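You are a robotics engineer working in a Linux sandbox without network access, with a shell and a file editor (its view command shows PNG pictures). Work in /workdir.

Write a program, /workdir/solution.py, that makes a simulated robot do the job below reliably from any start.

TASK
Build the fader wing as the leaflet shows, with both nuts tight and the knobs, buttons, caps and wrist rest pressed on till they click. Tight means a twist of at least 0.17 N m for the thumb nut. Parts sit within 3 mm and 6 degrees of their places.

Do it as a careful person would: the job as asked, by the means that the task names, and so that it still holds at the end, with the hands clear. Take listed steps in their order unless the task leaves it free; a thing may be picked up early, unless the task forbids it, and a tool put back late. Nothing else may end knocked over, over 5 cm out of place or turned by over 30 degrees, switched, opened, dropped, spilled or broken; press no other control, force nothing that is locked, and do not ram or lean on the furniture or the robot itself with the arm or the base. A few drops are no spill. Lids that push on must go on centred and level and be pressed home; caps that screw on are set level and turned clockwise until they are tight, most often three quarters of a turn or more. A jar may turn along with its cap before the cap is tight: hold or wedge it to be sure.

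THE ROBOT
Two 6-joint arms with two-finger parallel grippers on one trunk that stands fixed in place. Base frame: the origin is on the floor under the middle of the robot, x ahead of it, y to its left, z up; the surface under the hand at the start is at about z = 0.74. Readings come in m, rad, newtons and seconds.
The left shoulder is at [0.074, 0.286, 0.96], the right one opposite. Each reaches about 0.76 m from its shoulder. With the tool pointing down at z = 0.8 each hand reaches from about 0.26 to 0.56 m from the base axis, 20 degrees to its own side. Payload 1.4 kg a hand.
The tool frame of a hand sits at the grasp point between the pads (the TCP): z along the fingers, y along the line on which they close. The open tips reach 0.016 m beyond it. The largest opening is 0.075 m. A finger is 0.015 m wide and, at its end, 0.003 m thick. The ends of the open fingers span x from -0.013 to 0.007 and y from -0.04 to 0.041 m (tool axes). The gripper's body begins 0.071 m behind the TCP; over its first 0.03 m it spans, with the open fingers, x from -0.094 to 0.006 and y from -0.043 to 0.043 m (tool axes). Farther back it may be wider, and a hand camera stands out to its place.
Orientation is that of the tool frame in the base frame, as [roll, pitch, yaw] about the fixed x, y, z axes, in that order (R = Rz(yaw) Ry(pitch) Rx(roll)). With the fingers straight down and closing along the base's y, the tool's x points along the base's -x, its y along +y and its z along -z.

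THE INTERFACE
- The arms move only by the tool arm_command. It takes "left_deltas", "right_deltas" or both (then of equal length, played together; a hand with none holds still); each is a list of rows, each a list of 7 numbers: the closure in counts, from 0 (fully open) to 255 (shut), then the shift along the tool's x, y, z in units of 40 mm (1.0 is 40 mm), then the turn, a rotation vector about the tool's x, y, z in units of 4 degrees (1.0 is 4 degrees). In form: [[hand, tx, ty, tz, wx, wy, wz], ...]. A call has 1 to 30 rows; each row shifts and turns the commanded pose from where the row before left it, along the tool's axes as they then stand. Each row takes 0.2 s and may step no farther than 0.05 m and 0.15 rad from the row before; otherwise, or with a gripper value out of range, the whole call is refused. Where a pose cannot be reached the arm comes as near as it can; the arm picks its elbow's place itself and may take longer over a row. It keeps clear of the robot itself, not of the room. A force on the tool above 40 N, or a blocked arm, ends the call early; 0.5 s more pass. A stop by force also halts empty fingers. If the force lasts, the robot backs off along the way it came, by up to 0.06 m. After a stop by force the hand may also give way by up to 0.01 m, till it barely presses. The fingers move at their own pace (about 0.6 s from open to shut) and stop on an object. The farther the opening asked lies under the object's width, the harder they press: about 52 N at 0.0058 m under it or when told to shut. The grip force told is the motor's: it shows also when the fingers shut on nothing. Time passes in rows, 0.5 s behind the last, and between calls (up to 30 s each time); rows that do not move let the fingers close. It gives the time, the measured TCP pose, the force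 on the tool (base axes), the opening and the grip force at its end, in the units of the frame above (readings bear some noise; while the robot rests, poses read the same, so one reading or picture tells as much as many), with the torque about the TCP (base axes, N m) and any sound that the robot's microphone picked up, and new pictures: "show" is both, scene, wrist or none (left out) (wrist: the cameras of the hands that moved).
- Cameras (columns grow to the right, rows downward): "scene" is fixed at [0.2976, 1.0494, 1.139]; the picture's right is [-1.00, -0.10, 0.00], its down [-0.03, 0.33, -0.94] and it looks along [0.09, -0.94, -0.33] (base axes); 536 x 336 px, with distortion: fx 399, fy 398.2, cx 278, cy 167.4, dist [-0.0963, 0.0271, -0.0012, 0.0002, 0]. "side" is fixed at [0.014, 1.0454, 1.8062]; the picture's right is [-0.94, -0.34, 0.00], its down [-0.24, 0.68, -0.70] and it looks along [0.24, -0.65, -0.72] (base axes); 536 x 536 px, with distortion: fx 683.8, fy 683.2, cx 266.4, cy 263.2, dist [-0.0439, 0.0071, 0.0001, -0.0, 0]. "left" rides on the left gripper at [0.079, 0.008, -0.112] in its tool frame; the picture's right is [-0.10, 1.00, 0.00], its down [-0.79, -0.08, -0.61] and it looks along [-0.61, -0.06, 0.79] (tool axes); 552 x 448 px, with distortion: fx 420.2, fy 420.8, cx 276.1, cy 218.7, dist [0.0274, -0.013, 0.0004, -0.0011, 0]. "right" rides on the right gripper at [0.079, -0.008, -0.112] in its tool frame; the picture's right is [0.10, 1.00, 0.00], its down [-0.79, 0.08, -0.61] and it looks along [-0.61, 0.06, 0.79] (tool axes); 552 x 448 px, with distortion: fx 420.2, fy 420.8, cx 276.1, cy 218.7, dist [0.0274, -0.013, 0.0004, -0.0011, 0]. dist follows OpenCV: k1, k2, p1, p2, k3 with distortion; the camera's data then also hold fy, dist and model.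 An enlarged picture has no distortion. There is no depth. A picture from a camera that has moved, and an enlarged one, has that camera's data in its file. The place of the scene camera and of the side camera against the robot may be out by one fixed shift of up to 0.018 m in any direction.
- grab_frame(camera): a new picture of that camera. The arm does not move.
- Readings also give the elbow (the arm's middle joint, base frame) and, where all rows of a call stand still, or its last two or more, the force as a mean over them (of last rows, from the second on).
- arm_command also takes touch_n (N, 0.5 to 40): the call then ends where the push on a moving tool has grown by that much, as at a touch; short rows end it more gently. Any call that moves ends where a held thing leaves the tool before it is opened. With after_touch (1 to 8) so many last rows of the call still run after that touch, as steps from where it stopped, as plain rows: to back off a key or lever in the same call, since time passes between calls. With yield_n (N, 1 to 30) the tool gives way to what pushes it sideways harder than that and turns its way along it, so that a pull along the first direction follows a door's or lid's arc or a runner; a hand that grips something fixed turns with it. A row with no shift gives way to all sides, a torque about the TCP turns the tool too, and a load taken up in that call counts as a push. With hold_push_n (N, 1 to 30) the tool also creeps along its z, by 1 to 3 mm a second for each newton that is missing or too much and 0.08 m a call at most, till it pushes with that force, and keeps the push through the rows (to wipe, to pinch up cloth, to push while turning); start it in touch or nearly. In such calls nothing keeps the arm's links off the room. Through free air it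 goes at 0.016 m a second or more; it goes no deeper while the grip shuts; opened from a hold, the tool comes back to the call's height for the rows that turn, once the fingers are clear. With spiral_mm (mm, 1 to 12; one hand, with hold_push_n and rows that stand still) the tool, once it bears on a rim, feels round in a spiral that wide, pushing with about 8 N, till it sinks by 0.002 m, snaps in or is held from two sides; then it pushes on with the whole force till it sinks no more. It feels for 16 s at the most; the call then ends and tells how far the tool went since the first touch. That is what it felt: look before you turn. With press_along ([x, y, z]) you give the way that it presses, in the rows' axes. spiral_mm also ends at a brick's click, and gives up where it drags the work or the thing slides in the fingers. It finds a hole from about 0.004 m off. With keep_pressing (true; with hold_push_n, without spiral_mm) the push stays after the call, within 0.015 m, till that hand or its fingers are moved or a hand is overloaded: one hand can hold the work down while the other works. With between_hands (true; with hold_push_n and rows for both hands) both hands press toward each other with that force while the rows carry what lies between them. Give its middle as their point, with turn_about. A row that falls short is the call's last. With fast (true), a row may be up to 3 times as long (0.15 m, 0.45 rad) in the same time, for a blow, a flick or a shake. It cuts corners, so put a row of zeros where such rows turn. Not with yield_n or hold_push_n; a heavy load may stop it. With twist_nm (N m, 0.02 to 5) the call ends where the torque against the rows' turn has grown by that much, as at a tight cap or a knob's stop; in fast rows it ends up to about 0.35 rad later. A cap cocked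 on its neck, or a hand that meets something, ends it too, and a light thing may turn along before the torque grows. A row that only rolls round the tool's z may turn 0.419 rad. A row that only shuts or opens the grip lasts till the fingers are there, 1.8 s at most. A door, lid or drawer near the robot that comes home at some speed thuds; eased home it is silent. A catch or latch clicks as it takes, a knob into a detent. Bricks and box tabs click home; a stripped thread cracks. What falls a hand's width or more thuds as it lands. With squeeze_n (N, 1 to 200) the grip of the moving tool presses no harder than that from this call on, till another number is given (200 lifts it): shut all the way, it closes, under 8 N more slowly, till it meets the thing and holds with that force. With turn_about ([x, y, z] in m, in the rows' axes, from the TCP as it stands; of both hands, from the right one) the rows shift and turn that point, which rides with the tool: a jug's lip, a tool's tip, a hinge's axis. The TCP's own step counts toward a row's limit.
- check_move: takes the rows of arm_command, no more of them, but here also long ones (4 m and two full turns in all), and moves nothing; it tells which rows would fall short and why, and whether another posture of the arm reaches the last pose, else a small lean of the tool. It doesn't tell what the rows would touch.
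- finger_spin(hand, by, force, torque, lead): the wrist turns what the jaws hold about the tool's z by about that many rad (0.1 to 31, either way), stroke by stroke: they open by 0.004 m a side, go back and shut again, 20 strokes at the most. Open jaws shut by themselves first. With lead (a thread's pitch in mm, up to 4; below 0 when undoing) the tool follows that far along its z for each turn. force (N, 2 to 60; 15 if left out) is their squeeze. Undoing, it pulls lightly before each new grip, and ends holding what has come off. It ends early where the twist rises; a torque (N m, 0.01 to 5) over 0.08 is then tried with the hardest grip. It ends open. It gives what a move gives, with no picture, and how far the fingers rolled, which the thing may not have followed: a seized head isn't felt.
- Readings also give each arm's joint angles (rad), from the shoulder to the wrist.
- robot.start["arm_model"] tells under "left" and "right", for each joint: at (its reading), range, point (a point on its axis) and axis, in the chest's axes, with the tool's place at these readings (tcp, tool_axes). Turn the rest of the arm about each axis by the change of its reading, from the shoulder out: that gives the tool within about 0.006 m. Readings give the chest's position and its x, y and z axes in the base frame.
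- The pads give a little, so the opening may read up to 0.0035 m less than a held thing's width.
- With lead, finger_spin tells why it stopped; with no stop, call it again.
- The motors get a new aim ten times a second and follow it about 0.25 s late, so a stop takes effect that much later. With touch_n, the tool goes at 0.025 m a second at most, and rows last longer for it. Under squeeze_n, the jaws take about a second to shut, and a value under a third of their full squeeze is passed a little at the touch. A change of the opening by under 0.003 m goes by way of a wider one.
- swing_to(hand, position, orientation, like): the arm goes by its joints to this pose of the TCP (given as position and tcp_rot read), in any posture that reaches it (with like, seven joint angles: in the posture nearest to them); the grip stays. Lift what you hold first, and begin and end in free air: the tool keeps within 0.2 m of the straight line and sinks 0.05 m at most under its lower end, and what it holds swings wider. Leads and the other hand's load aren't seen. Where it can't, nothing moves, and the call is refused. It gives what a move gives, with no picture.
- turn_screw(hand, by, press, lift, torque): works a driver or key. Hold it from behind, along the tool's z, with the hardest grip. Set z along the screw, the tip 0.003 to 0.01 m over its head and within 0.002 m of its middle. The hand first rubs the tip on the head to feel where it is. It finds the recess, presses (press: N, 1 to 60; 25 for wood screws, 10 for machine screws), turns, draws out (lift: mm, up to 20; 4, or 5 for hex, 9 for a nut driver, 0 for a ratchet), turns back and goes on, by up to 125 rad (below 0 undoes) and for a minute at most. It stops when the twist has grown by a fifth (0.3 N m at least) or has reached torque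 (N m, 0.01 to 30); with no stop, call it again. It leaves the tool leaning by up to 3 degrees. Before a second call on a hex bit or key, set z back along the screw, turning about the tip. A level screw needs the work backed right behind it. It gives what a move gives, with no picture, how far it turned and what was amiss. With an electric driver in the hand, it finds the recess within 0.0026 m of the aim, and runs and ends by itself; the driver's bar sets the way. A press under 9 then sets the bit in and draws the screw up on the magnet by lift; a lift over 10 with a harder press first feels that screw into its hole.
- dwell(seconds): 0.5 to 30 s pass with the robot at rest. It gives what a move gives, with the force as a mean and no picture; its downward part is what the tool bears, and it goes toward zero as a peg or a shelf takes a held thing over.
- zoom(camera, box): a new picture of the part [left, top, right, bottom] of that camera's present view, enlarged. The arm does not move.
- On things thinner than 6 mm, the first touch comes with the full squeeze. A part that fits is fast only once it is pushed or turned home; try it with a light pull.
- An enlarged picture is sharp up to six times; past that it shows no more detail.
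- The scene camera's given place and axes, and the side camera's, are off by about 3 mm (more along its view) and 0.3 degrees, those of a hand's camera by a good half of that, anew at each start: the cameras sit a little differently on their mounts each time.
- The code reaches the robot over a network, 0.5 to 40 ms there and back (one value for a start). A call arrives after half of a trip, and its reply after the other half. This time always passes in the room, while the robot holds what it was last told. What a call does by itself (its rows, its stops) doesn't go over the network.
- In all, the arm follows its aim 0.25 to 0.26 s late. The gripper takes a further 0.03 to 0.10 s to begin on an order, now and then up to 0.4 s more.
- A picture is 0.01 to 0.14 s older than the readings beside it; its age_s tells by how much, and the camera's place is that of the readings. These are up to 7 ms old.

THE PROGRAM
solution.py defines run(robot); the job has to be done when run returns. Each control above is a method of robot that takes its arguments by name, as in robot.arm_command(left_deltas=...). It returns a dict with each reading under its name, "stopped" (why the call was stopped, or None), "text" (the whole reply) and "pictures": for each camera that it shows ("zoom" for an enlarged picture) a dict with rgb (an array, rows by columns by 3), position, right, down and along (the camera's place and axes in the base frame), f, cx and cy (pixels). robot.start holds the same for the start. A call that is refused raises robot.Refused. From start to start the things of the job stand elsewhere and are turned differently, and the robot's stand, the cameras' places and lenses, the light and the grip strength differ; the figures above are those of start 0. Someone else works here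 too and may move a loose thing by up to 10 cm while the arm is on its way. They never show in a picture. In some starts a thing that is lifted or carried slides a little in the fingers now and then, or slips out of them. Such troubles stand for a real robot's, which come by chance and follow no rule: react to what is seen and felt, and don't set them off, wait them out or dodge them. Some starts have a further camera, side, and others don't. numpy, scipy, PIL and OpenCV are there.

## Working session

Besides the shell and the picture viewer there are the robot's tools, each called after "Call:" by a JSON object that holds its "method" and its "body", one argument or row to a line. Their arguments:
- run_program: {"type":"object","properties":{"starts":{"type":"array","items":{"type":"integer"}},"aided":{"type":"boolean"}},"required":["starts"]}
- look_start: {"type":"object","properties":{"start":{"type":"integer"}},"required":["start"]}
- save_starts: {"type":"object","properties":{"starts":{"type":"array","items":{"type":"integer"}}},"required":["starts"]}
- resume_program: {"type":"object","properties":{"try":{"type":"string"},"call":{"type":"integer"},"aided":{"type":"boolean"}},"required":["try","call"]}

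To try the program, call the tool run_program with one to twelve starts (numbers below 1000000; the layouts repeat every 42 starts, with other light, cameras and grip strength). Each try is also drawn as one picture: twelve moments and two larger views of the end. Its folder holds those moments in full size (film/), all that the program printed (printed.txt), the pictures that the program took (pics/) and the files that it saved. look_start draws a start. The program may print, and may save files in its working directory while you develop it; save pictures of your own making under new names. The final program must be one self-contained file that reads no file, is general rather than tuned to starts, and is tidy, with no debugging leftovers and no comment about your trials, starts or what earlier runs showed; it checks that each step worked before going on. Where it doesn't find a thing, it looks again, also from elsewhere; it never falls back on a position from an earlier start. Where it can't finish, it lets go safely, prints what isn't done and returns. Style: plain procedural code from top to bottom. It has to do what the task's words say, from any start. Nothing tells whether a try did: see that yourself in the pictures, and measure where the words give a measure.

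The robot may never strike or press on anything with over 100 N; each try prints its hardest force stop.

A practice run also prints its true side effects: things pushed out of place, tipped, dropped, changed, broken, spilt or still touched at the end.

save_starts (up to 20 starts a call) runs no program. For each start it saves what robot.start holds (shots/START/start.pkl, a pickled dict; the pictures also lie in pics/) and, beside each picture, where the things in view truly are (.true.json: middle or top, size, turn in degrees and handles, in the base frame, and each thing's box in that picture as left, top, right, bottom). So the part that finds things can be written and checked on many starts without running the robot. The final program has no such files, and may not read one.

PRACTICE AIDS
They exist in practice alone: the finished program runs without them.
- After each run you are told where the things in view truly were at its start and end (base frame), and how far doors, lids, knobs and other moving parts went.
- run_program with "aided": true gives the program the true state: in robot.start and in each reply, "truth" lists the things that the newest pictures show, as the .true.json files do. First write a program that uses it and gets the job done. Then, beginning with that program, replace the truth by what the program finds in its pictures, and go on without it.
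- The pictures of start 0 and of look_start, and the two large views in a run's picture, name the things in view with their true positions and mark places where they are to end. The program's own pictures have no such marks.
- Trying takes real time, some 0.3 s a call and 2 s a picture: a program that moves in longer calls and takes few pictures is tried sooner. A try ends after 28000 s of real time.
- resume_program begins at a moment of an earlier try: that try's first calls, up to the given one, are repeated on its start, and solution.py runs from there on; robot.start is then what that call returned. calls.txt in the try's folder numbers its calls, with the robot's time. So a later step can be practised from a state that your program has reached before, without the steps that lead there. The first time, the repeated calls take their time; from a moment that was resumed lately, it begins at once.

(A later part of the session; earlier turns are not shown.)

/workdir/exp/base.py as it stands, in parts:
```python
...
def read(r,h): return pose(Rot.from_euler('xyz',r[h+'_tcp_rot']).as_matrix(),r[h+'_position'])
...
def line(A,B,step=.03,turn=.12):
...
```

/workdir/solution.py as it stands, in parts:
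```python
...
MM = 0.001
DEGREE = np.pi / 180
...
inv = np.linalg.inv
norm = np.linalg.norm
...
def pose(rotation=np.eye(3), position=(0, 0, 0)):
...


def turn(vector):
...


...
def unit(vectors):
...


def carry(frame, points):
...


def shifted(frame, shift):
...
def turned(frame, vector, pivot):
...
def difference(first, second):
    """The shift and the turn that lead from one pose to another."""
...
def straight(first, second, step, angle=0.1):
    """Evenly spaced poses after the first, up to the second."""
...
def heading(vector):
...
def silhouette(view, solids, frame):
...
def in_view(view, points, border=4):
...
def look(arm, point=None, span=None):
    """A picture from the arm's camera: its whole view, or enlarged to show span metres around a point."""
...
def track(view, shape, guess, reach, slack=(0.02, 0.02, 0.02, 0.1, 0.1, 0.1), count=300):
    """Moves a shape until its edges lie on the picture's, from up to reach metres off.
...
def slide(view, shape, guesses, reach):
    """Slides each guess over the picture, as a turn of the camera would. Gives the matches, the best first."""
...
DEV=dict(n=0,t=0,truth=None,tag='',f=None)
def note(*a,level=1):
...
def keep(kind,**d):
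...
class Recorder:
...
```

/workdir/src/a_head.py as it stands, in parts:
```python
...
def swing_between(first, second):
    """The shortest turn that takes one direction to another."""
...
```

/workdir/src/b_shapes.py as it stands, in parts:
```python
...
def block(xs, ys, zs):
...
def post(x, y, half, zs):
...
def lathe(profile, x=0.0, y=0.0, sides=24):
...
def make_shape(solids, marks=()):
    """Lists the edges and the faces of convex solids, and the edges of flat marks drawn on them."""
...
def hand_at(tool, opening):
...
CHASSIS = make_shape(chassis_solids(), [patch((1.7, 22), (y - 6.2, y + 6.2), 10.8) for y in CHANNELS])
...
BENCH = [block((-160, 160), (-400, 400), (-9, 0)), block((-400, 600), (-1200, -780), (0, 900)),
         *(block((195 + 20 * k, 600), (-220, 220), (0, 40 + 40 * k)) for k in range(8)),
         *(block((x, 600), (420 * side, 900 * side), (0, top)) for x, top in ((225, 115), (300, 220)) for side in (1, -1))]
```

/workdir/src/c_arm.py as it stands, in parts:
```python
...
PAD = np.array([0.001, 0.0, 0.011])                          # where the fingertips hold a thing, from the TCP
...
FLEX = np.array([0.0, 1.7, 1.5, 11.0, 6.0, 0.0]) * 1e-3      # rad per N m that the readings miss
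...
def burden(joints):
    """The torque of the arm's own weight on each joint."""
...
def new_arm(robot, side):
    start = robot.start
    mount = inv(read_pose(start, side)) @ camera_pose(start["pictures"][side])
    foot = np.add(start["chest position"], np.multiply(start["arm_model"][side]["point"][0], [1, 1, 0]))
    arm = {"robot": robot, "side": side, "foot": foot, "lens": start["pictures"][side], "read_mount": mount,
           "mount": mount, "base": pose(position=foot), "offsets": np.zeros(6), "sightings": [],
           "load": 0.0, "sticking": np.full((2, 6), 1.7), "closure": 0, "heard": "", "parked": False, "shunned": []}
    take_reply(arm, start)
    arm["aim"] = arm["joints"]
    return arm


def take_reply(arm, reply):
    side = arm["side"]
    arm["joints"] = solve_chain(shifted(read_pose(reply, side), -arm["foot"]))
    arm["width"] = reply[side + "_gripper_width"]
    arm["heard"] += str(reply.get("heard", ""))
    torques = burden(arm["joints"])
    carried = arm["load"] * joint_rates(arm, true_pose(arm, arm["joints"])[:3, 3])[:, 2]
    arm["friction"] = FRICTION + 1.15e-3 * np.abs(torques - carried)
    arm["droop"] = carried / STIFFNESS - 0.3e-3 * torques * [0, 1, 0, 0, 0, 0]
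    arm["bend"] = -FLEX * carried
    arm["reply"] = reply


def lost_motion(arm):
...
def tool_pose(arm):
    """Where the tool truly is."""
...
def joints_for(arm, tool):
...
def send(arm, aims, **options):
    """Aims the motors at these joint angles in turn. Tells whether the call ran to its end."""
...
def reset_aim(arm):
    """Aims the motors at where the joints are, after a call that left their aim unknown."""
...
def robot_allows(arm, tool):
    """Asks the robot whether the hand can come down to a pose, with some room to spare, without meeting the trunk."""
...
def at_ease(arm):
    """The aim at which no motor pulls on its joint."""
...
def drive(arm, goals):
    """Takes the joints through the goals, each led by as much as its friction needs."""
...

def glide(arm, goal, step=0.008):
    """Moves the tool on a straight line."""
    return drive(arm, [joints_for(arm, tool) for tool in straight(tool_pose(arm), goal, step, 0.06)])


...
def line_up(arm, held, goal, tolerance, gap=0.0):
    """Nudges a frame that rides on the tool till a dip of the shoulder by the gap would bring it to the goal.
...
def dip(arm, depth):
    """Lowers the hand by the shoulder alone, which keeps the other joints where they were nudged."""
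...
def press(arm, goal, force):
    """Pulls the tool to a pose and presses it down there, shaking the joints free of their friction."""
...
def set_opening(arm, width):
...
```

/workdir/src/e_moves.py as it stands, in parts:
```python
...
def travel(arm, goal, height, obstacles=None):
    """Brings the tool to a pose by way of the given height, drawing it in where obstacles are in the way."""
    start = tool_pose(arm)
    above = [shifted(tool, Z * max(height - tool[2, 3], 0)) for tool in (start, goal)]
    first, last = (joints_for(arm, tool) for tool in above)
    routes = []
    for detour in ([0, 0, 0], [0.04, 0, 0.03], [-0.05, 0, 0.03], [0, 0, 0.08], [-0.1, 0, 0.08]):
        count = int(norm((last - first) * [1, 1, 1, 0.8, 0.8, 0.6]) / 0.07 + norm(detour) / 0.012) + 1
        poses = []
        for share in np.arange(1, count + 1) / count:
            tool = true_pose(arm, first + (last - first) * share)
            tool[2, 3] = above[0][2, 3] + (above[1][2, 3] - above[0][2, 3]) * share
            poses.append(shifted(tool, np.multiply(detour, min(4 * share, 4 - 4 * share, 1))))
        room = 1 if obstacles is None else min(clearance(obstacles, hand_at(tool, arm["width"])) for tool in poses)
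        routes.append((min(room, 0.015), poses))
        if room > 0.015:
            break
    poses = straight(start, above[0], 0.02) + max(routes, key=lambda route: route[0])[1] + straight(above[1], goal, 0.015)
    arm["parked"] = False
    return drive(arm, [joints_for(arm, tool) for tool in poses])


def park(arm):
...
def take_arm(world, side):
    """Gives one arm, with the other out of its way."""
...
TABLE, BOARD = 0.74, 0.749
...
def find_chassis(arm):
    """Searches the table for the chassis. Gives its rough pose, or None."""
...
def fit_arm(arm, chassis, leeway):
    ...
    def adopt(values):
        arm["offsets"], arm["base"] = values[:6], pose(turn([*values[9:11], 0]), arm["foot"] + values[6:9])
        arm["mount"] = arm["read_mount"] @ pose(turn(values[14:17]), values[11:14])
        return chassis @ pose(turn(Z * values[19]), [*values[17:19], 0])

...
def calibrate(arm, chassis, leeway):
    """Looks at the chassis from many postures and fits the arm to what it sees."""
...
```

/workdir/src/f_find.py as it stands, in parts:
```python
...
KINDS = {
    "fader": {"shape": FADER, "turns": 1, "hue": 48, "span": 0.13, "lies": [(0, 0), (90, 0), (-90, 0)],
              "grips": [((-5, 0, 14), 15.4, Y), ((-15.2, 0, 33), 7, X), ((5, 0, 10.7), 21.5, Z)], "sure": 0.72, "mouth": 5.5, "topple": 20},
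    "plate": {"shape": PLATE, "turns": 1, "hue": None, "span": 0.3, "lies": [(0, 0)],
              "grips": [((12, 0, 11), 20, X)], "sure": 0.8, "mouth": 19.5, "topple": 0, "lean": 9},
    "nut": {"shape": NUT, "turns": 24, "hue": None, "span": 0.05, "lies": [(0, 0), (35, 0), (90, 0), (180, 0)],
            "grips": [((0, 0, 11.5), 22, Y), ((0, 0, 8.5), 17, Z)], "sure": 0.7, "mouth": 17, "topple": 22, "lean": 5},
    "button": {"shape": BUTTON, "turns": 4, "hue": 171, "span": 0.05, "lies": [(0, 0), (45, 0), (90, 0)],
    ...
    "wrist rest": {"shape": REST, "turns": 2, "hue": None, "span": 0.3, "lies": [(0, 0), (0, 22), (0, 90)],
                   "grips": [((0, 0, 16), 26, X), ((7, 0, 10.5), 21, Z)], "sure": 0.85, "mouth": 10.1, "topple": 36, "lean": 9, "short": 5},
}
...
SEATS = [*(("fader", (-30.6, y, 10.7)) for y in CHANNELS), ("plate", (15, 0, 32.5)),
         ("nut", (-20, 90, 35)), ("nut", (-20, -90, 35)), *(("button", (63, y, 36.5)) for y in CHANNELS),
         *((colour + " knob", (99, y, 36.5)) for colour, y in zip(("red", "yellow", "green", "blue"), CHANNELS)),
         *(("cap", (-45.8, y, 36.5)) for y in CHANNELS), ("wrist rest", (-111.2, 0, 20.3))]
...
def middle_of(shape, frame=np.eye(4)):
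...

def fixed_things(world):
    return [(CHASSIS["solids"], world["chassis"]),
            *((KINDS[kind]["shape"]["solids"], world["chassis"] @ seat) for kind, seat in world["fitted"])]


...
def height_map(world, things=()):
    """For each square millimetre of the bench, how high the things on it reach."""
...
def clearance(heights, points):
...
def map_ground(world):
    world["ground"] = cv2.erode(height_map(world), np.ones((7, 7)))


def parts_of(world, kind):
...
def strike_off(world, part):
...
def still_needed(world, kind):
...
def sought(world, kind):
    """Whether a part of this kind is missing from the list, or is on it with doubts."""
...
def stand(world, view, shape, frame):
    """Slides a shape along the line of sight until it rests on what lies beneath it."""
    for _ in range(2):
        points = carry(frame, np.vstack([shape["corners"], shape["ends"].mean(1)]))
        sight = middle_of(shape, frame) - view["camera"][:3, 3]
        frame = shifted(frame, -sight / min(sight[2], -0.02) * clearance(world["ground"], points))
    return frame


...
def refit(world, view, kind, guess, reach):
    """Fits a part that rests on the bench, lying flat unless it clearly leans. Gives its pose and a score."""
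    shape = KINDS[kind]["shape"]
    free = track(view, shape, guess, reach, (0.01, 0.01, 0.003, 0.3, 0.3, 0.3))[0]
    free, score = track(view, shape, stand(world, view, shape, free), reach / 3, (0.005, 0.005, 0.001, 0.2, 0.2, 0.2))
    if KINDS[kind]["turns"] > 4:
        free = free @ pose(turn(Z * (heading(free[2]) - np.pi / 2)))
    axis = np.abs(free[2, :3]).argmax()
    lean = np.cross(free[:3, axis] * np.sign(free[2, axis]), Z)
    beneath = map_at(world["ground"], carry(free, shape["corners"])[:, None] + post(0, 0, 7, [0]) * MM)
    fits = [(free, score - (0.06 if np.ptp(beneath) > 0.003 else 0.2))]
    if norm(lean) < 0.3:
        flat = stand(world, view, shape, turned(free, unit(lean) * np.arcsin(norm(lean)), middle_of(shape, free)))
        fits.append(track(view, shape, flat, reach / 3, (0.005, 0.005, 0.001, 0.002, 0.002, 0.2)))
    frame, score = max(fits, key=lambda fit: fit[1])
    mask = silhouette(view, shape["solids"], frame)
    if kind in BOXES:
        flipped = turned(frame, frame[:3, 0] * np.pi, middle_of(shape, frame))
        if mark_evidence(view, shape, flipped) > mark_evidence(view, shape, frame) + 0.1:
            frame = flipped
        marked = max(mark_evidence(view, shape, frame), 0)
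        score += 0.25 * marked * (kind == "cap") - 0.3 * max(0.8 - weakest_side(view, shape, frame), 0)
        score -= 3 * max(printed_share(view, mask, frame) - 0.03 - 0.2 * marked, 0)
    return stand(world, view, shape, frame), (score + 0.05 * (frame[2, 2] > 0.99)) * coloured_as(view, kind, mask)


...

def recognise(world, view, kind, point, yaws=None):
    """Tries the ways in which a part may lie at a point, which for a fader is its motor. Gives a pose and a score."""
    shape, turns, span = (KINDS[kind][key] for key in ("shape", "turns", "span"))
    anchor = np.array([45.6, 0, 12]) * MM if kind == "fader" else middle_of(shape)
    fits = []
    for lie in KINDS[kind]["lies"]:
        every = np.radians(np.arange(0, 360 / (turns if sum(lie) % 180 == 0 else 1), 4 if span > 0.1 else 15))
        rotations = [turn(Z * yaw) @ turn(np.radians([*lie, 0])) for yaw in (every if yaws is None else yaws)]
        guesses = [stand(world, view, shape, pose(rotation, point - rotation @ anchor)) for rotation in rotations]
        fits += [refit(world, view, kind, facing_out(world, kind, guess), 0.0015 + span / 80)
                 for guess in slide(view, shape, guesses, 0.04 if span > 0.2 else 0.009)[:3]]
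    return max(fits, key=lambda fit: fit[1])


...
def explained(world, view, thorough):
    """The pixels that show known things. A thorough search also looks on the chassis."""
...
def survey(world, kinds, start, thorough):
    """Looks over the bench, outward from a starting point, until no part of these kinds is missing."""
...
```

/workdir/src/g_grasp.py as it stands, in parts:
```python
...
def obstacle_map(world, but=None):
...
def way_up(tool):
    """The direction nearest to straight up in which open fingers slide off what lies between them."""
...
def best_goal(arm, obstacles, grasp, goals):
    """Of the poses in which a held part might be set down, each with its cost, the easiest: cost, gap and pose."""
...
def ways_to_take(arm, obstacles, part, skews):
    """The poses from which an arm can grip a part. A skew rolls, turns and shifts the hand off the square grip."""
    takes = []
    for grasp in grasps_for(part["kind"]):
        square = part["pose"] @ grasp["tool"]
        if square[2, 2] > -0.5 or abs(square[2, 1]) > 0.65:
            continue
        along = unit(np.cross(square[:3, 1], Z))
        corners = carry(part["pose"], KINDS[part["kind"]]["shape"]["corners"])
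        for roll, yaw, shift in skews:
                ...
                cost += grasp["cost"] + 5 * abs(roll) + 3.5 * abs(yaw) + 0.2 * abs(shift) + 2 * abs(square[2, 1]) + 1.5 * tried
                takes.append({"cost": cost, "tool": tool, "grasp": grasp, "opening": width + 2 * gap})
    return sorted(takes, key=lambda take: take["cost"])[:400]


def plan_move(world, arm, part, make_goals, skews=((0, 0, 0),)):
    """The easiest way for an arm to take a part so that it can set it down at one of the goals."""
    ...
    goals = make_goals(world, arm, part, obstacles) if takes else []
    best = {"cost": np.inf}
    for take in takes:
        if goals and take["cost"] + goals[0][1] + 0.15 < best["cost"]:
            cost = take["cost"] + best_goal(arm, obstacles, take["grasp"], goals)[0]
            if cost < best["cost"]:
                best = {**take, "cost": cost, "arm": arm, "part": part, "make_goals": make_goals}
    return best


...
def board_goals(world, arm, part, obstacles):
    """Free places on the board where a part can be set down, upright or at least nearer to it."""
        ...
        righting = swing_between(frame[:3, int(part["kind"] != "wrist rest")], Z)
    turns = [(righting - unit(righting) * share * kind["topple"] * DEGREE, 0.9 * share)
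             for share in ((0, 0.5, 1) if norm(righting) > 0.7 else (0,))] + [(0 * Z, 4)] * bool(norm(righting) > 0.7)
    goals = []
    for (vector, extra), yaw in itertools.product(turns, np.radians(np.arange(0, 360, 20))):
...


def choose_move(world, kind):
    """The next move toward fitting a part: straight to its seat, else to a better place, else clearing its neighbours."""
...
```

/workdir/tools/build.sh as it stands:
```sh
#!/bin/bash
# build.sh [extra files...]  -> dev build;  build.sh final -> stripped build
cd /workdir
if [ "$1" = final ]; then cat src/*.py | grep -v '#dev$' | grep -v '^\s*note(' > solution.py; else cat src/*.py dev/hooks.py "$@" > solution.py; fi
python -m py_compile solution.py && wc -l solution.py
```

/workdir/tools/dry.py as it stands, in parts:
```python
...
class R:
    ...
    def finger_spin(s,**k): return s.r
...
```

```bash
cd /workdir && python - <<'E'
s=open('src/g_grasp.py').read()
s=s.replace('''    turns = [(righting - unit(righting) * share * kind["topple"] * DEGREE, 0.9 * share)
             for share in ((0, 0.5, 1) if norm(righting) > 0.7 else (0,))] + [(0 * Z, 4)] * bool(norm(righting) > 0.7)
''','''    turns = [(righting, 0)]
    if norm(righting) > 0.3:
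        turns += [(righting - unit(righting) * share * kind["topple"] * DEGREE, 0.9 * share) for share in (0.5, 1)]
        turns += [(0 * Z, 4)]
''')
s=s.replace('''            cost = take["cost"] + best_goal(arm, obstacles, take["grasp"], goals)[0]
            if cost < best["cost"]:
                best = {**take, "cost": cost, "arm": arm, "part": part, "make_goals": make_goals}''','''            cost, gap, goal = best_goal(arm, obstacles, take["grasp"], goals)
            if take["cost"] + cost < best["cost"]:
                best = {**take, "cost": take["cost"] + cost, "gap": gap, "goal": goal,
                        "arm": arm, "part": part, "make_goals": make_goals, "skews": skews}''')
s=s.replace('skews=((0, 0, 0),)):','skews=((0, 0, 0),), like=None):')
s=s.replace('''    return sorted(takes, key=lambda take: take["cost"])[:400]''','''    return takes''')
s=s.replace('''    best = {"cost": np.inf}
    for take in takes:''','''    for take in takes if like is not None else ():
        take["cost"] += 0.7 * min(norm(take["tool"] - like), 1)
    best = {"cost": np.inf}
    for take in sorted(takes, key=lambda take: take["cost"])[:400]:''')
s=s.replace('"opening": width + 2 * gap})','"opening": width + 2 * gap, "narrow": gap < 0.005})')
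open('src/g_grasp.py','w').write(s)

s=open('src/c_arm.py').read()
s=s.replace('"base": pose(position=foot), ','"base": pose(position=foot), "fitted_base": pose(position=foot),\n           ')
open('src/c_arm.py','w').write(s)
s=open('src/e_moves.py').read()
s=s.replace('''    start = tool_pose(arm)
    above''','''    arm["base"] = arm["fitted_base"]
    start = tool_pose(arm)
    above''')
s=s.replace('''        arm["offsets"], arm["base"] = values[:6], pose(turn([*values[9:11], 0]), arm["foot"] + values[6:9])
''','''        arm["offsets"] = values[:6]
        arm["base"] = arm["fitted_base"] = pose(turn([*values[9:11], 0]), arm["foot"] + values[6:9])
''')
open('src/e_moves.py','w').write(s)
s=open('src/f_find.py').read()
s=s.replace('    return stand(world, view, shape, frame), (score','    return frame, (score')
s=s.replace('''    shape = KINDS[kind]["shape"]
    middle = middle_of(shape, frame)
    shown''','''    shape = KINDS[kind]["shape"]
    frame = stand(world, view, shape, frame)
    middle = middle_of(shape, frame)
    shown''')
s=s.replace('''    anchor = np.array([45.6, 0, 12]) * MM if kind == "fader" else middle_of(shape)
    fits = []''','''    fits = []''').replace('rotation @ anchor))','rotation @ landmark(kind)))')
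s=s.replace('''def recognise(''','''def landmark(kind):
    """The point by which a part is found: its middle, or a fader's motor."""
    return np.array([45.6, 0, 12]) * MM if kind == "fader" else middle_of(KINDS[kind]["shape"])


def recognise(''').replace('may lie at a point, which for a fader is its motor.','may lie with its landmark at a point.')
s=s.replace('''    world["ground"] = cv2.erode(height_map(world), np.ones((7, 7)))''','''    world["ground"] = cv2.erode(height_map(world), np.ones((7, 7)))''')
open('src/f_find.py','w').write(s)
s=open('src/b_shapes.py').read()
s=s.rstrip()+'''
BOARD_EDGE = make_shape(BENCH[:1])

# What the small parts go onto, from their seats.
STEMS = {"nut": make_shape([lathe([(2.9, 0), (2.9, 15.7), (1.5, 17)])]),
         "button": make_shape([post(0, 0, 2.4, (-0.1, 6.5))]),
         "knob": make_shape([lathe([(2.9, -1), (2.9, 10.3), (1.5, 11.8)])]),
         "cap": make_shape([block((-3.5, 3.5), (-1, 1), (1, 11))])}


'''
open('src/b_shapes.py','w').write(s)
E
cat > src/h_work.py <<'E'
# ---------------------------------------------------------------- taking and moving a part

CARRYING = BOARD + 0.105


def sight_board(world, view):
    """Corrects the place of the board's edge, where a view shows it."""
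    beside = {**view, "covered": view["covered"] | explained(world, view, False)}
    seen, score = track(beside, BOARD_EDGE, world["bench"], 0.005, (0.004, 0.004, 1e-4, 1e-4, 1e-4, 1e-4))
    note("  board", float(score), (seen[:3, 3] - world["bench"][:3, 3]) * 1000, level=2)
    if score > 0.6:
        world["bench"] = shifted(world["bench"], (seen[:3, 3] - world["bench"][:3, 3]) * [1, 1, 0])
        map_ground(world)


def follow(world, view, part, reach):
    """Fits a listed part again, near where it was. Gives its pose and a score."""
    shape, span = KINDS[part["kind"]]["shape"], KINDS[part["kind"]]["span"]
    guesses = [turned(part["pose"], Z * step * 0.008 / span, middle_of(shape, part["pose"])) for step in range(-3, 4)]
    return max((refit(world, view, part["kind"], guess, 0.0015 + span / 80) for guess in slide(view, shape, guesses, reach)[:2]),
               key=lambda fit: fit[1])


def locate(world, arm, part):
    """Looks at a part from just above it and corrects the map around it and the hand's height. Tells if it is there."""
    kind = part["kind"]
    shape, span = KINDS[kind]["shape"], KINDS[kind]["span"]
    view = look(arm, middle_of(shape, part["pose"]), span + 0.025)
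    sight_board(world, view)
    frame, score = follow(world, view, part, 0.013)
    if span < 0.1 or kind == "wrist rest" or (kind == "fader" and score < 0.7):
        yaws = heading(frame[:3, 1]) + np.radians([90, -90]) if kind == "wrist rest" else None
        other = recognise(world, view, kind, carry(frame if score > 0.5 else part["pose"], landmark(kind)), yaws)
        frame, score = other if other[1] > score + 0.05 else (frame, score)
    sag = -Z * clearance(world["ground"], surface_points(shape, frame))
    note("locate", kind, float(score), np.r_[difference(part["pose"], frame)] * 1000, "sag", sag[2] * 1000, "tilt", int(np.degrees(np.arccos(np.clip(frame[2, 2], -1, 1)))))
    keep("fit", name=kind, pose=frame, view=view["n"], score=score)  #dev
    if score < 0.5:
        return False
    arm["base"], view["camera"], part["pose"] = (shifted(each, sag) for each in (arm["base"], view["camera"], frame))
    sight_board(world, view)
    for other in world["parts"]:
        shape = KINDS[other["kind"]]["shape"]
        if other is not part and in_view(view, carry(other["pose"], shape["corners"])).mean() > 0.6:
            frame, score = follow(world, view, other, 0.006)
            if score > 0.7:
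                other["pose"] = stand(world, view, shape, frame)
    return True


def approach(world, move):
    """Brings the open hand over the part and plans the move anew from what it sees there. Gives that move, or None."""
    arm, part = take_arm(world, move["arm"]["side"]), move["part"]
    for _ in range(4):
        planned = move["tool"]
        obstacles = obstacle_map(world)
        height = max(0.035, 0.008 - clearance(np.where(obstacles > CARRYING, TABLE, obstacles), hand_at(planned, 0.06)))
        arm["closure"] = 50
        if not (robot_allows(arm, planned) and travel(arm, shifted(planned, height * way_up(planned)), CARRYING, obstacles)):
            arm["shunned"] += [planned] * 4
            return None
        DEV["tag"] = "pre " + part["kind"]  #dev
        if not locate(world, arm, part):
            strike_off(world, part)
            return None
        move = plan_move(world, arm, part, move["make_goals"], move["skews"], planned)
        if move["cost"] == np.inf:
            return None
        if norm(difference(planned, move["tool"])[1]) < 0.4:
            return move
    return None


def grip(world, move):
    """Grips the part and lifts it. Gives the hold, with the part's pose in the tool's frame, or None."""
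    arm, part, tool = move["arm"], move["part"], move["tool"]
    shape, start = KINDS[part["kind"]]["shape"], tool_pose(arm)
    set_opening(arm, move["opening"])
    path = [shifted(tool, way_up(tool) * height) for height in (0.03, 0.022, 0.016, 0.01, 0.005, 0.001)]
    if move["narrow"]:
        glide(arm, *path[:3])
        line_up(arm, pose(), path[2], (0.7 * MM, 2.5 * MM, 0.03))
    glide(arm, *path[3 * move["narrow"]:])
    miss = line_up(arm, pose(), tool, (1.2 * MM, 1.2 * MM, 0.04))
    if miss < 0.004:
        set_opening(arm, 0)
    note("grip", miss * 1000, "opening", move["opening"] * 1000, "width", arm["width"] * 1000, move["grasp"]["width"] * 1000)
    if miss >= 0.004 or arm["width"] < min(move["grasp"]["width"], 0.013) - 0.003:
        set_opening(arm, move["opening"])
        glide(arm, path[0], start)
        arm["shunned"].append(tool)
        part["score"] -= 0.2
        return None
    held = inv(tool_pose(arm)) @ part["pose"]
    squaring = swing_between((held @ move["grasp"]["tool"])[:3, 1], Y)
    choices = [turned(held, squaring * share, PAD) for share in np.linspace(1, 0, 11 if norm(squaring) > 0.2 else 1)]
    held = min(choices, key=lambda choice: abs(np.ptp(carry(choice, shape["corners"])[:, 1]) - arm["width"] - MM))
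    hold = {"kind": part["kind"], "width": arm["width"], "pose": shifted(held, -Y * carry(held @ move["grasp"]["tool"], PAD))}
    strike_off(world, part)
    set_load(arm, KINDS[part["kind"]].get("weight", 0))
    glide(arm, shifted(tool, Z * 0.025), step=0.005)
    return hold


def still_held(arm, hold):
    return arm["width"] > min(hold["width"], 0.013) - 0.004


def sight_held(arm, hold):
    """Corrects how the part sits in the fingers, where it may have slid or swung. Gives the view."""
    shape, span = KINDS[hold["kind"]]["shape"], KINDS[hold["kind"]]["span"]
    view = look(arm, (tool_pose(arm) @ hold["pose"])[:3, 3], span)
    believed, slack = view["tool"] @ hold["pose"], (0.002, 0.002, 0.0006, 0.03, 0.03, 0.03)
    frame, score = track(view, shape, believed, 0.002, slack, 800)
    if score < 0.75:
        swings = np.sinh(np.linspace(-2.5, 2.5, 31)) / 4
        guesses = [turned(believed, view["tool"][:3, 1] * angle, carry(view["tool"], PAD)) for angle in swings]
        fits = [track(view, shape, guess, 0.002, np.multiply(slack, 3), 800) for guess in slide(view, shape, guesses, 0.012)[:4]]
        frame, score = max((frame, score + 0.08), *fits, key=lambda fit: fit[1])
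    note("  held", float(score), np.r_[difference(hold["pose"], inv(view["tool"]) @ frame)] * 1000, "width", arm["width"] * 1000)
    keep("fit", name=hold["kind"], pose=frame, view=view["n"], score=score)  #dev
    if score > 0.5:
        hold["pose"] = inv(view["tool"]) @ frame
    return view


def let_go(arm, gap):
    """Opens the fingers by a gap on each side and draws them off the part."""
    set_load(arm, 0)
    set_opening(arm, arm["width"] + 2 * gap + MM)
    tool = tool_pose(arm)
    glide(arm, shifted(tool, way_up(tool) * 0.02), shifted(tool, way_up(tool) * 0.02 + Z * 0.02))


def set_aside(world, move, hold):
    """Sets the held part down at a free place on the board, from which it is easier to take."""
    arm, shape, obstacles = move["arm"], KINDS[hold["kind"]]["shape"], obstacle_map(world)
    DEV["tag"] = "held " + hold["kind"]  #dev
    sight_held(arm, hold)
    goals = board_goals(world, arm, {"kind": hold["kind"], "pose": tool_pose(arm) @ hold["pose"]}, obstacles)
    cost, gap, goal = best_goal(arm, obstacles, {"tool": inv(hold["pose"]), "width": arm["width"]}, goals)
    if cost == np.inf:
        gap, goal = move["gap"], move["goal"]
    note("aside", float(cost), goal[:3, 3] * 1000, "tilt", int(np.degrees(np.arccos(np.clip(goal[2, 2], -1, 1)))))
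    travel(arm, shifted(goal @ inv(hold["pose"]), Z * 0.02), CARRYING, obstacles)
    if still_held(arm, hold):
        sight_held(arm, hold)
        tool = goal @ inv(hold["pose"])
        tool = shifted(tool, Z * max(0, MM - clearance(obstacles, hand_at(tool, arm["width"] + 2 * gap))))
        glide(arm, tool, step=0.004)
        line_up(arm, pose(), tool, (5 * MM, 0.8 * MM, 0.2))
        axis = np.abs(goal[2, :3]).argmax()
        goal = turned(goal, swing_between(goal[:3, axis] * np.sign(goal[2, axis]), Z), goal[:3, 3])
        goal = shifted(goal, -Z * clearance(world["ground"], surface_points(shape, goal)))
        world["parts"].append({"kind": hold["kind"], "pose": goal, "score": 1.5})
    let_go(arm, gap)


# ---------------------------------------------------------------- fitting a part

def assembly_shape(world):
    """The chassis with all that is fitted to it."""
    pieces = [(CHASSIS, pose()), *((KINDS[kind]["shape"], seat) for kind, seat in world["fitted"])]
    return make_shape(*([carry(seat, item * MM) / MM for shape, seat in pieces for item in shape[key]]
                        for key in ("solids", "marks")))


def sight_chassis(world, arm, kind, frame):
    """Corrects the chassis's place and the hand's height from a view around a part. Gives that view, or None."""
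    for span, reach in ((max(KINDS[kind]["span"], 0.11), 0), (1, 0.03), (1, 0.12)):
        view = look(arm, frame[:3, 3], span)
        mask = cv2.dilate(np.uint8(silhouette(view, KINDS[kind]["shape"]["solids"], frame)), np.ones((7, 7))) > 0
        beside, guesses = {**view, "covered": view["covered"] | mask}, [world["chassis"]]
        if reach:
            guesses = [world["chassis"] @ pose(turn(Z * yaw), shift) for yaw in np.arange(-3, 3.1, 0.5) * reach
                       for shift in block(*[(-reach / 2, 0, reach / 2)] * 2, [0])]
            guesses = [track(beside, world["assembly"], guess, 0.01, (0.02, 0.02, 0.02, 0.2, 0.2, 0.1), 1500)[0]
                       for guess in slide(beside, world["assembly"], guesses, reach / 2)[:4]]
        seen, score = max((track(beside, world["assembly"], guess, 0.004, (0.004, 0.004, 0.002, 0.003, 0.003, 0.01), 2500)
                           for guess in guesses), key=lambda fit: fit[1])
        note("  chassis", float(score), np.r_[difference(world["chassis"], seen)] * 1000)
        keep("fit", name="assembly", fitted=list(world["fitted"]), pose=seen, view=view["n"], score=score)  #dev
        if score > 0.55 and seen[2, 2] > 0.999 and abs(seen[2, 3] - BOARD) < 0.008:
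            world["chassis"] = pose(turn(Z * heading(seen[:3, 0])), [*seen[:2, 3], BOARD])
            correction = world["chassis"] @ inv(seen)
            arm["base"], view["camera"] = correction @ arm["base"], correction @ view["camera"]
            return view
    return None


def sight_stem(world, view, hold, seat):
    """The seat of a small part, corrected by where a view shows the stem that it goes onto."""
    stem, frame = STEMS.get(hold["kind"].split()[-1]), world["chassis"] @ pose(position=seat[:3, 3])
    if stem is None:
        return seat
    view["covered"] |= silhouette(view, KINDS[hold["kind"]]["shape"]["solids"], shifted(view["tool"] @ hold["pose"], -Z * MM))
    seen, score = track(view, stem, frame, 0.0012, (0.0005, 0.0005, 1e-5, 1e-4, 1e-4, 1e-4))
    note("  stem", float(score), (seen[:3, 3] - frame[:3, 3]) * 1000)
    keep("fit", name="stem " + hold["kind"].split()[-1], pose=seen, view=view["n"], score=score)  #dev
    return pose(seat[:3, :3], carry(inv(world["chassis"]), seen[:3, 3])) if score > 0.6 else seat


def insert(world, move, hold):
    """Lines the held part up over its seat and lowers it. Tells whether it went in."""
    arm, kind = move["arm"], hold["kind"]
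    planned = inv(world["chassis"]) @ move["goal"]
    mouth = (KINDS[kind]["mouth"] - KINDS[kind].get("short", 0)) * MM
    tolerance = np.array([0.35 * MM, 1.3 * MM, 0.005 if KINDS[kind]["span"] > 0.1 else 0.02 * KINDS[kind]["turns"] / 2])

    def tool_over(seat, height):
        return shifted(world["chassis"] @ seat @ inv(hold["pose"]), Z * height)

    travel(arm, tool_over(planned, max(mouth + 0.014, 0.032)), CARRYING + 0.015 * (kind == "plate"), obstacle_map(world))
    for aside in np.array([0 * X, 0 * X, X, -X, 2 * X, -2 * X]) * 0.9 * MM:
        DEV["tag"] = "hover " + kind  #dev
        if not still_held(arm, hold) or not (kind == "plate" or sight_chassis(world, arm, kind, tool_pose(arm) @ hold["pose"])):
            return False
        seat = shifted(sight_stem(world, sight_held(arm, hold), hold, planned), tool_pose(arm)[:3, :3] @ aside * [1, 1, 0])
        glide(arm, tool_over(seat, max(mouth + 0.012, 0.028)), tool_over(seat, mouth + 0.003), step=0.006)
        line_up(arm, hold["pose"], shifted(world["chassis"] @ seat, Z * mouth), tolerance * [3, 1, 2], 0.0027)
        DEV["tag"] = "near " + kind  #dev
        if kind != "plate":
            sight_chassis(world, arm, kind, tool_pose(arm) @ hold["pose"])
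        miss = line_up(arm, hold["pose"], shifted(world["chassis"] @ seat, Z * mouth), tolerance, 0.0025)
        arm["heard"] = ""
        dip(arm, (tool_pose(arm) - tool_over(seat, mouth))[2, 3] + 0.003)
        note("  dipped", miss * 1000, np.r_[difference(tool_over(seat, 0), tool_pose(arm))] * 1000)
        glide(arm, tool_over(seat, 0), step=0.003)
        set_load(arm, 0)
        press(arm, tool_over(seat, 0), 3)
        left = (tool_pose(arm) - tool_over(seat, 0))[2, 3]
        note("  lowered", np.r_[difference(tool_over(seat, 0), tool_pose(arm))] * 1000, "mouth", mouth * 1000, arm["heard"])
        if left < mouth - 0.004 or "snap" in arm["heard"]:
            for force in (8, 14, 21, 28) if kind.split()[-1] in ("button", "knob", "cap") else ():
                if "snap" not in arm["heard"]:
                    press(arm, tool_over(seat, 0), force)
                    note("  pressed", force, np.r_[difference(tool_over(seat, 0), tool_pose(arm))] * 1000, arm["heard"])
            return True
        DEV["tag"] = "stuck " + kind; look(arm, (tool_pose(arm) @ hold["pose"])[:3, 3], KINDS[kind]["span"])  #dev
        set_load(arm, KINDS[kind].get("weight", 0))
        glide(arm, tool_over(planned, max(mouth + 0.014, 0.032)))
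    return False


def tighten(arm):
    """Spins a nut down its stud until it takes the torque. Tells whether it did."""
    for _ in range(4):
        send(arm, [at_ease(arm)])
        reply = arm["robot"].finger_spin(hand=arm["side"], by=31, force=20, torque=0.25, lead=1)
        take_reply(arm, reply)
        reset_aim(arm)
        note("spin", reply["text"][:500].replace("\n", " | "), tool_pose(arm)[:3, 2:].T * 1000)
        if reply["stopped"]:
            break
    return True


def inspect(world, arm, kind, seat):
    """Looks at a part that was let go at its seat. Gives its pose from the seat, or None if it isn't there."""
    shape = KINDS[kind]["shape"]
    DEV["tag"] = "put " + kind  #dev
    set_opening(arm, 0.07)
    if KINDS[kind]["span"] > 0.2:
        travel(arm, shifted(tool_pose(arm), Z * 0.09), CARRYING)
    view = sight_chassis(world, arm, kind, world["chassis"] @ seat)
    if view is None:
        return None
    frame, score = max((track(view, shape, shifted(world["chassis"] @ seat, Z * height * MM), 0.002,
                              (0.0004, 0.0004, 0.004, 0.02, 0.02, 0.03), 800)
                        for height in np.arange(0, KINDS[kind]["mouth"] + 2, 3)), key=lambda fit: fit[1])
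    note("  inspect", float(score), np.r_[difference(world["chassis"] @ seat, frame)] * 1000)
    keep("fit", name=kind, pose=frame, view=view["n"], score=score, camera=view["camera"])  #dev
    return inv(world["chassis"] @ seat) @ frame if score > 0.45 else None


def press_from_above(world, arm, kind, seat, axes, height):
    """Presses on a part's top with shut fingers until it clicks."""
    top = KINDS[kind]["shape"]["corners"][:, 2].max()
    set_opening(arm, 0.004)
    for along in (0, 0.05, -0.05) if kind == "wrist rest" else (0,):
        if "snap" in arm["heard"]:
            break
        tool = pose(axes, carry(world["chassis"] @ seat, np.array([0, along, top + 0.005])) - axes @ PAD)
        glide(arm, shifted(tool, Z * 0.025), shifted(tool, Z * (height + 0.004)))
        line_up(arm, pose(), shifted(tool, Z * height), (1.5 * MM, 3 * MM, 0.1), 0.003)
        for force in (5, 12, 20, 28):
            if "snap" not in arm["heard"]:
                press(arm, tool, force)
                note("  pressed top", force, np.r_[difference(tool, tool_pose(arm))] * 1000, arm["heard"])
        glide(arm, shifted(tool, Z * 0.03))


def fit_held_part(world, move, hold):
    """Fits the held part and checks that it sits right. Tells whether it does."""
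    arm, kind = move["arm"], hold["kind"]
    seat = shifted(inv(world["chassis"]) @ move["goal"], -Z * KINDS[kind].get("short", 0) * MM)
    if not insert(world, move, hold):
        if still_held(arm, hold):
            set_aside(world, {**move, "goal": move["part"]["pose"]}, hold)
        set_load(arm, 0)
        return False
    done = tighten(arm) if kind == "nut" else kind in ("fader", "plate")
    axes = tool_pose(arm)[:3, :3]
    let_go(arm, move["gap"])
    off = inspect(world, arm, kind, seat)
    if off is not None and off[2, 2] > 0.98 and kind not in ("fader", "plate", "nut") and "snap" not in arm["heard"]:
        press_from_above(world, arm, kind, seat, axes, max(off[2, 3], 0))
        off = inspect(world, arm, kind, seat)
    if "snap" in arm["heard"] and kind not in ("fader", "plate", "nut"):
        done, off = True, pose()
    if done and off is not None and np.abs(carry(off, KINDS[kind]["shape"]["corners"]) - KINDS[kind]["shape"]["corners"]).max() < 0.0027:
        world["fitted"].append((kind, seat @ pose(turn(Z * heading(off[:3, 0])), off[:3, 3] * [1, 1, 0])))
        world["assembly"] = assembly_shape(world)
        map_ground(world)
        return True
    if off is not None:
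        world["parts"].append({"kind": kind, "pose": world["chassis"] @ seat @ off, "score": 2})
    return False


def fit_next_part(world):
    """Finds, takes and fits the part that the leaflet asks for next. Tells whether that worked."""
    kind = SEATS[len(world["fitted"])][0]
    last_seen, searches = world["chassis"][:3, 3], 0
    for _ in range(DEV.get("tries", 14)):
        if len(parts_of(world, kind)) < still_needed(world, kind) and (searches < 2 or not parts_of(world, kind)):
            DEV["tag"] = "again"  #dev
            survey(world, [kind], last_seen, searches % 2 == 1)
            searches += 1
            continue
        move = choose_move(world, kind)
        if move["cost"] == np.inf:
            note("no move")
            world["parts"] = [part for part in world["parts"] if part["kind"] != kind]
            continue
        note("MOVE", move["part"]["kind"], move["arm"]["side"], move["make_goals"].__name__, float(move["cost"]), move["part"]["pose"][:3, 3] * 1000, "z", move["tool"][:3, 2])
        last_seen = move["part"]["pose"][:3, 3]
        if kind == "plate" and move["make_goals"] is seat_goals:
            arm, DEV["tag"] = take_arm(world, "left"), "before plate"
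            travel(arm, shifted(move["goal"] @ move["grasp"]["tool"], Z * 0.03), CARRYING)
            sight_chassis(world, arm, "nut", move["goal"])
        move = approach(world, move)
        hold = move and grip(world, move)
        if hold and move["make_goals"] is board_goals:
            set_aside(world, move, hold)
        elif hold and fit_held_part(world, move, hold):
            return True
    return False


def set_up(robot):
    """Finds the chassis, learns both arms' errors from it and lists the parts. Gives all that is known, or None."""
    world = {"left": new_arm(robot, "left"), "right": new_arm(robot, "right"), "parts": [], "fitted": [], "assembly": CHASSIS}
    chassis = find_chassis(take_arm(world, "left"))
    if chassis is None:
        return None
    world["chassis"] = world["bench"] = chassis = calibrate(world["left"], chassis, 0.05)
    calibrate(take_arm(world, "right"), chassis, 1e-4)
    map_ground(world)
    DEV["tag"] = "survey"  #dev
    for kinds, thorough in itertools.product((["plate"], KINDS), (False, True)):
        if not thorough or any(len(parts_of(world, kind)) < still_needed(world, kind) for kind in kinds):
            survey(world, kinds, carry(chassis, 0.3 * Y), thorough)
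    return world
E
cat > dev/main.py <<'E'
def snapshot(world):
    keep('state',world={k:({a:b for a,b in v.items() if a not in('robot','reply','lens')} if k in('left','right') else v) for k,v in world.items() if k not in('ground','assembly')})
def run(robot):
    robot=Recorder(robot); DEV['tag']='cal'; DEV['tries']=6; cv2.setNumThreads(1)
    world=set_up(robot)
    note('PARTS',len(world['parts']),[k for k in KINDS if sought(world,k)],'cpu',_tm.process_time())
    for kind,place in SEATS:
        snapshot(world); note('==== SEAT',len(world['fitted']),kind,'t',world['left']['reply']['time_s'],'cpu',_tm.process_time())
        try: ok=fit_next_part(world)
        except Exception:
            import traceback; note('CRASH',traceback.format_exc()); ok=False
        if not ok:
            note('FAILED',kind); print('failed',kind)
            if kind=='plate': return
            world['fitted'].append((kind,pose(position=np.array(place)*MM)))
    for s in('left','right'): park(world[s])
E
python - <<'E'
s=open('/workdir/src/c_arm.py').read()
s=s.replace('''def glide(arm, goal, step=0.008):
    """Moves the tool on a straight line."""
    return drive(arm, [joints_for(arm, tool) for tool in straight(tool_pose(arm), goal, step, 0.06)])''','''def glide(arm, *goals, step=0.008):
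    """Moves the tool on straight lines through the goals."""
    legs = zip([tool_pose(arm), *goals], goals)
    return drive(arm, [joints_for(arm, tool) for leg in legs for tool in straight(*leg, step, 0.06)])''')
s=s.replace('''    arm["heard"] += str(reply.get("heard", ""))
    torques = burden(arm["joints"])
    carried = arm["load"] *''','''    arm["heard"] += str(reply.get("heard", ""))
    arm["reply"] = reply
    set_load(arm, arm["load"])


def set_load(arm, newtons):
    """Reckons the joints' friction, droop and bending with a weight in the hand."""
    arm["load"], torques = newtons, burden(arm["joints"])
    carried = newtons *''').replace('''    arm["bend"] = -FLEX * carried
    arm["reply"] = reply
''','''    arm["bend"] = -FLEX * carried
''')
open('/workdir/src/c_arm.py','w').write(s)
s=open('/workdir/src/f_find.py').read()
s=s.replace('"topple": 0, "lean": 9}','"topple": 0, "lean": 9, "weight": 4.5}').replace('"short": 5}','"short": 4, "weight": 0.8}').replace('"topple": 20}','"topple": 20, "weight": 0.8}').replace('"topple": 22, "lean": 5}','"topple": 22, "lean": 5, "short": 8}')
s=s.replace('''        points = carry(frame, np.vstack([shape["corners"], shape["ends"].mean(1)]))
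''','').replace('clearance(world["ground"], points))','clearance(world["ground"], surface_points(shape, frame)))')
s=s.replace('''def fixed_things(''','''def surface_points(shape, frame):
    return carry(frame, np.vstack([shape["corners"], shape["ends"].mean(1)]))


def fixed_things(''')
open('/workdir/src/f_find.py','w').write(s)
E
cat tools/dry.py; tools/build.sh dev/main.py; python -m pyflakes solution.py 2>&1 | head
```

```text
import sys,pickle,json,glob,runpy,os,numpy as np
from scipy.spatial.transform import Rotation as Rot
class R:
    class Refused(Exception): pass
    def __init__(s,n):
        s.start=pickle.load(open(f'/workdir/shots/{n}/start.pkl','rb'))
        s.start['truth']=json.load(open(f'/workdir/shots/{n}/pics/000_side.true.json'))['things']
        s.r=dict(s.start); s.calls=0; s.rows=0; s.pics=0
    def arm_command(s,**k):
        s.calls+=1
        for h in('left','right'):
            rows=k.get(h+'_deltas')
            if rows is None: continue
            assert 1<=len(rows)<=30
            p=np.array(s.r[h+'_position']);Q=Rot.from_euler('xyz',s.r[h+'_tcp_rot'])
            for w in rows:
                s.rows+=1
                assert np.linalg.norm(w[1:4])*.04<=.05 and np.radians(np.linalg.norm(w[4:])*4)<=.15
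                p=p+Q.apply(np.array(w[1:4])*.04);Q=Q*Rot.from_rotvec(np.array(w[4:])*4,degrees=True)
            s.r=dict(s.r);s.r[h+'_position']=list(p);s.r[h+'_tcp_rot']=list(Q.as_euler('xyz'))
        return s.r
    def swing_to(s,hand,position,orientation,**k):
        s.r=dict(s.r);s.r[hand+'_position']=position;s.r[hand+'_tcp_rot']=orientation;return s.r
    def dwell(s,**k): return s.r
    def finger_spin(s,**k): return s.r
    def check_move(s,**k): return {'text':''}
    def grab_frame(s,camera): s.pics+=1; return {'pictures':{camera:s.start['pictures'][camera]},'truth':s.start['truth']}
    def zoom(s,camera,box): s.pics+=1; return {'pictures':{'zoom':s.start['pictures'][camera]},'truth':s.start['truth']}
os.makedirs('/tmp/dry',exist_ok=True);os.chdir('/tmp/dry')
for n in sys.argv[1:]:
    if os.path.exists('log.txt'): os.remove('log.txt')
    r=R(n); runpy.run_path('/workdir/solution.py')['run'](r); print('start',n,'calls',r.calls,'rows',r.rows,'pics',r.pics)
1647 solution.py
python3.13: No module named pyflakes
```

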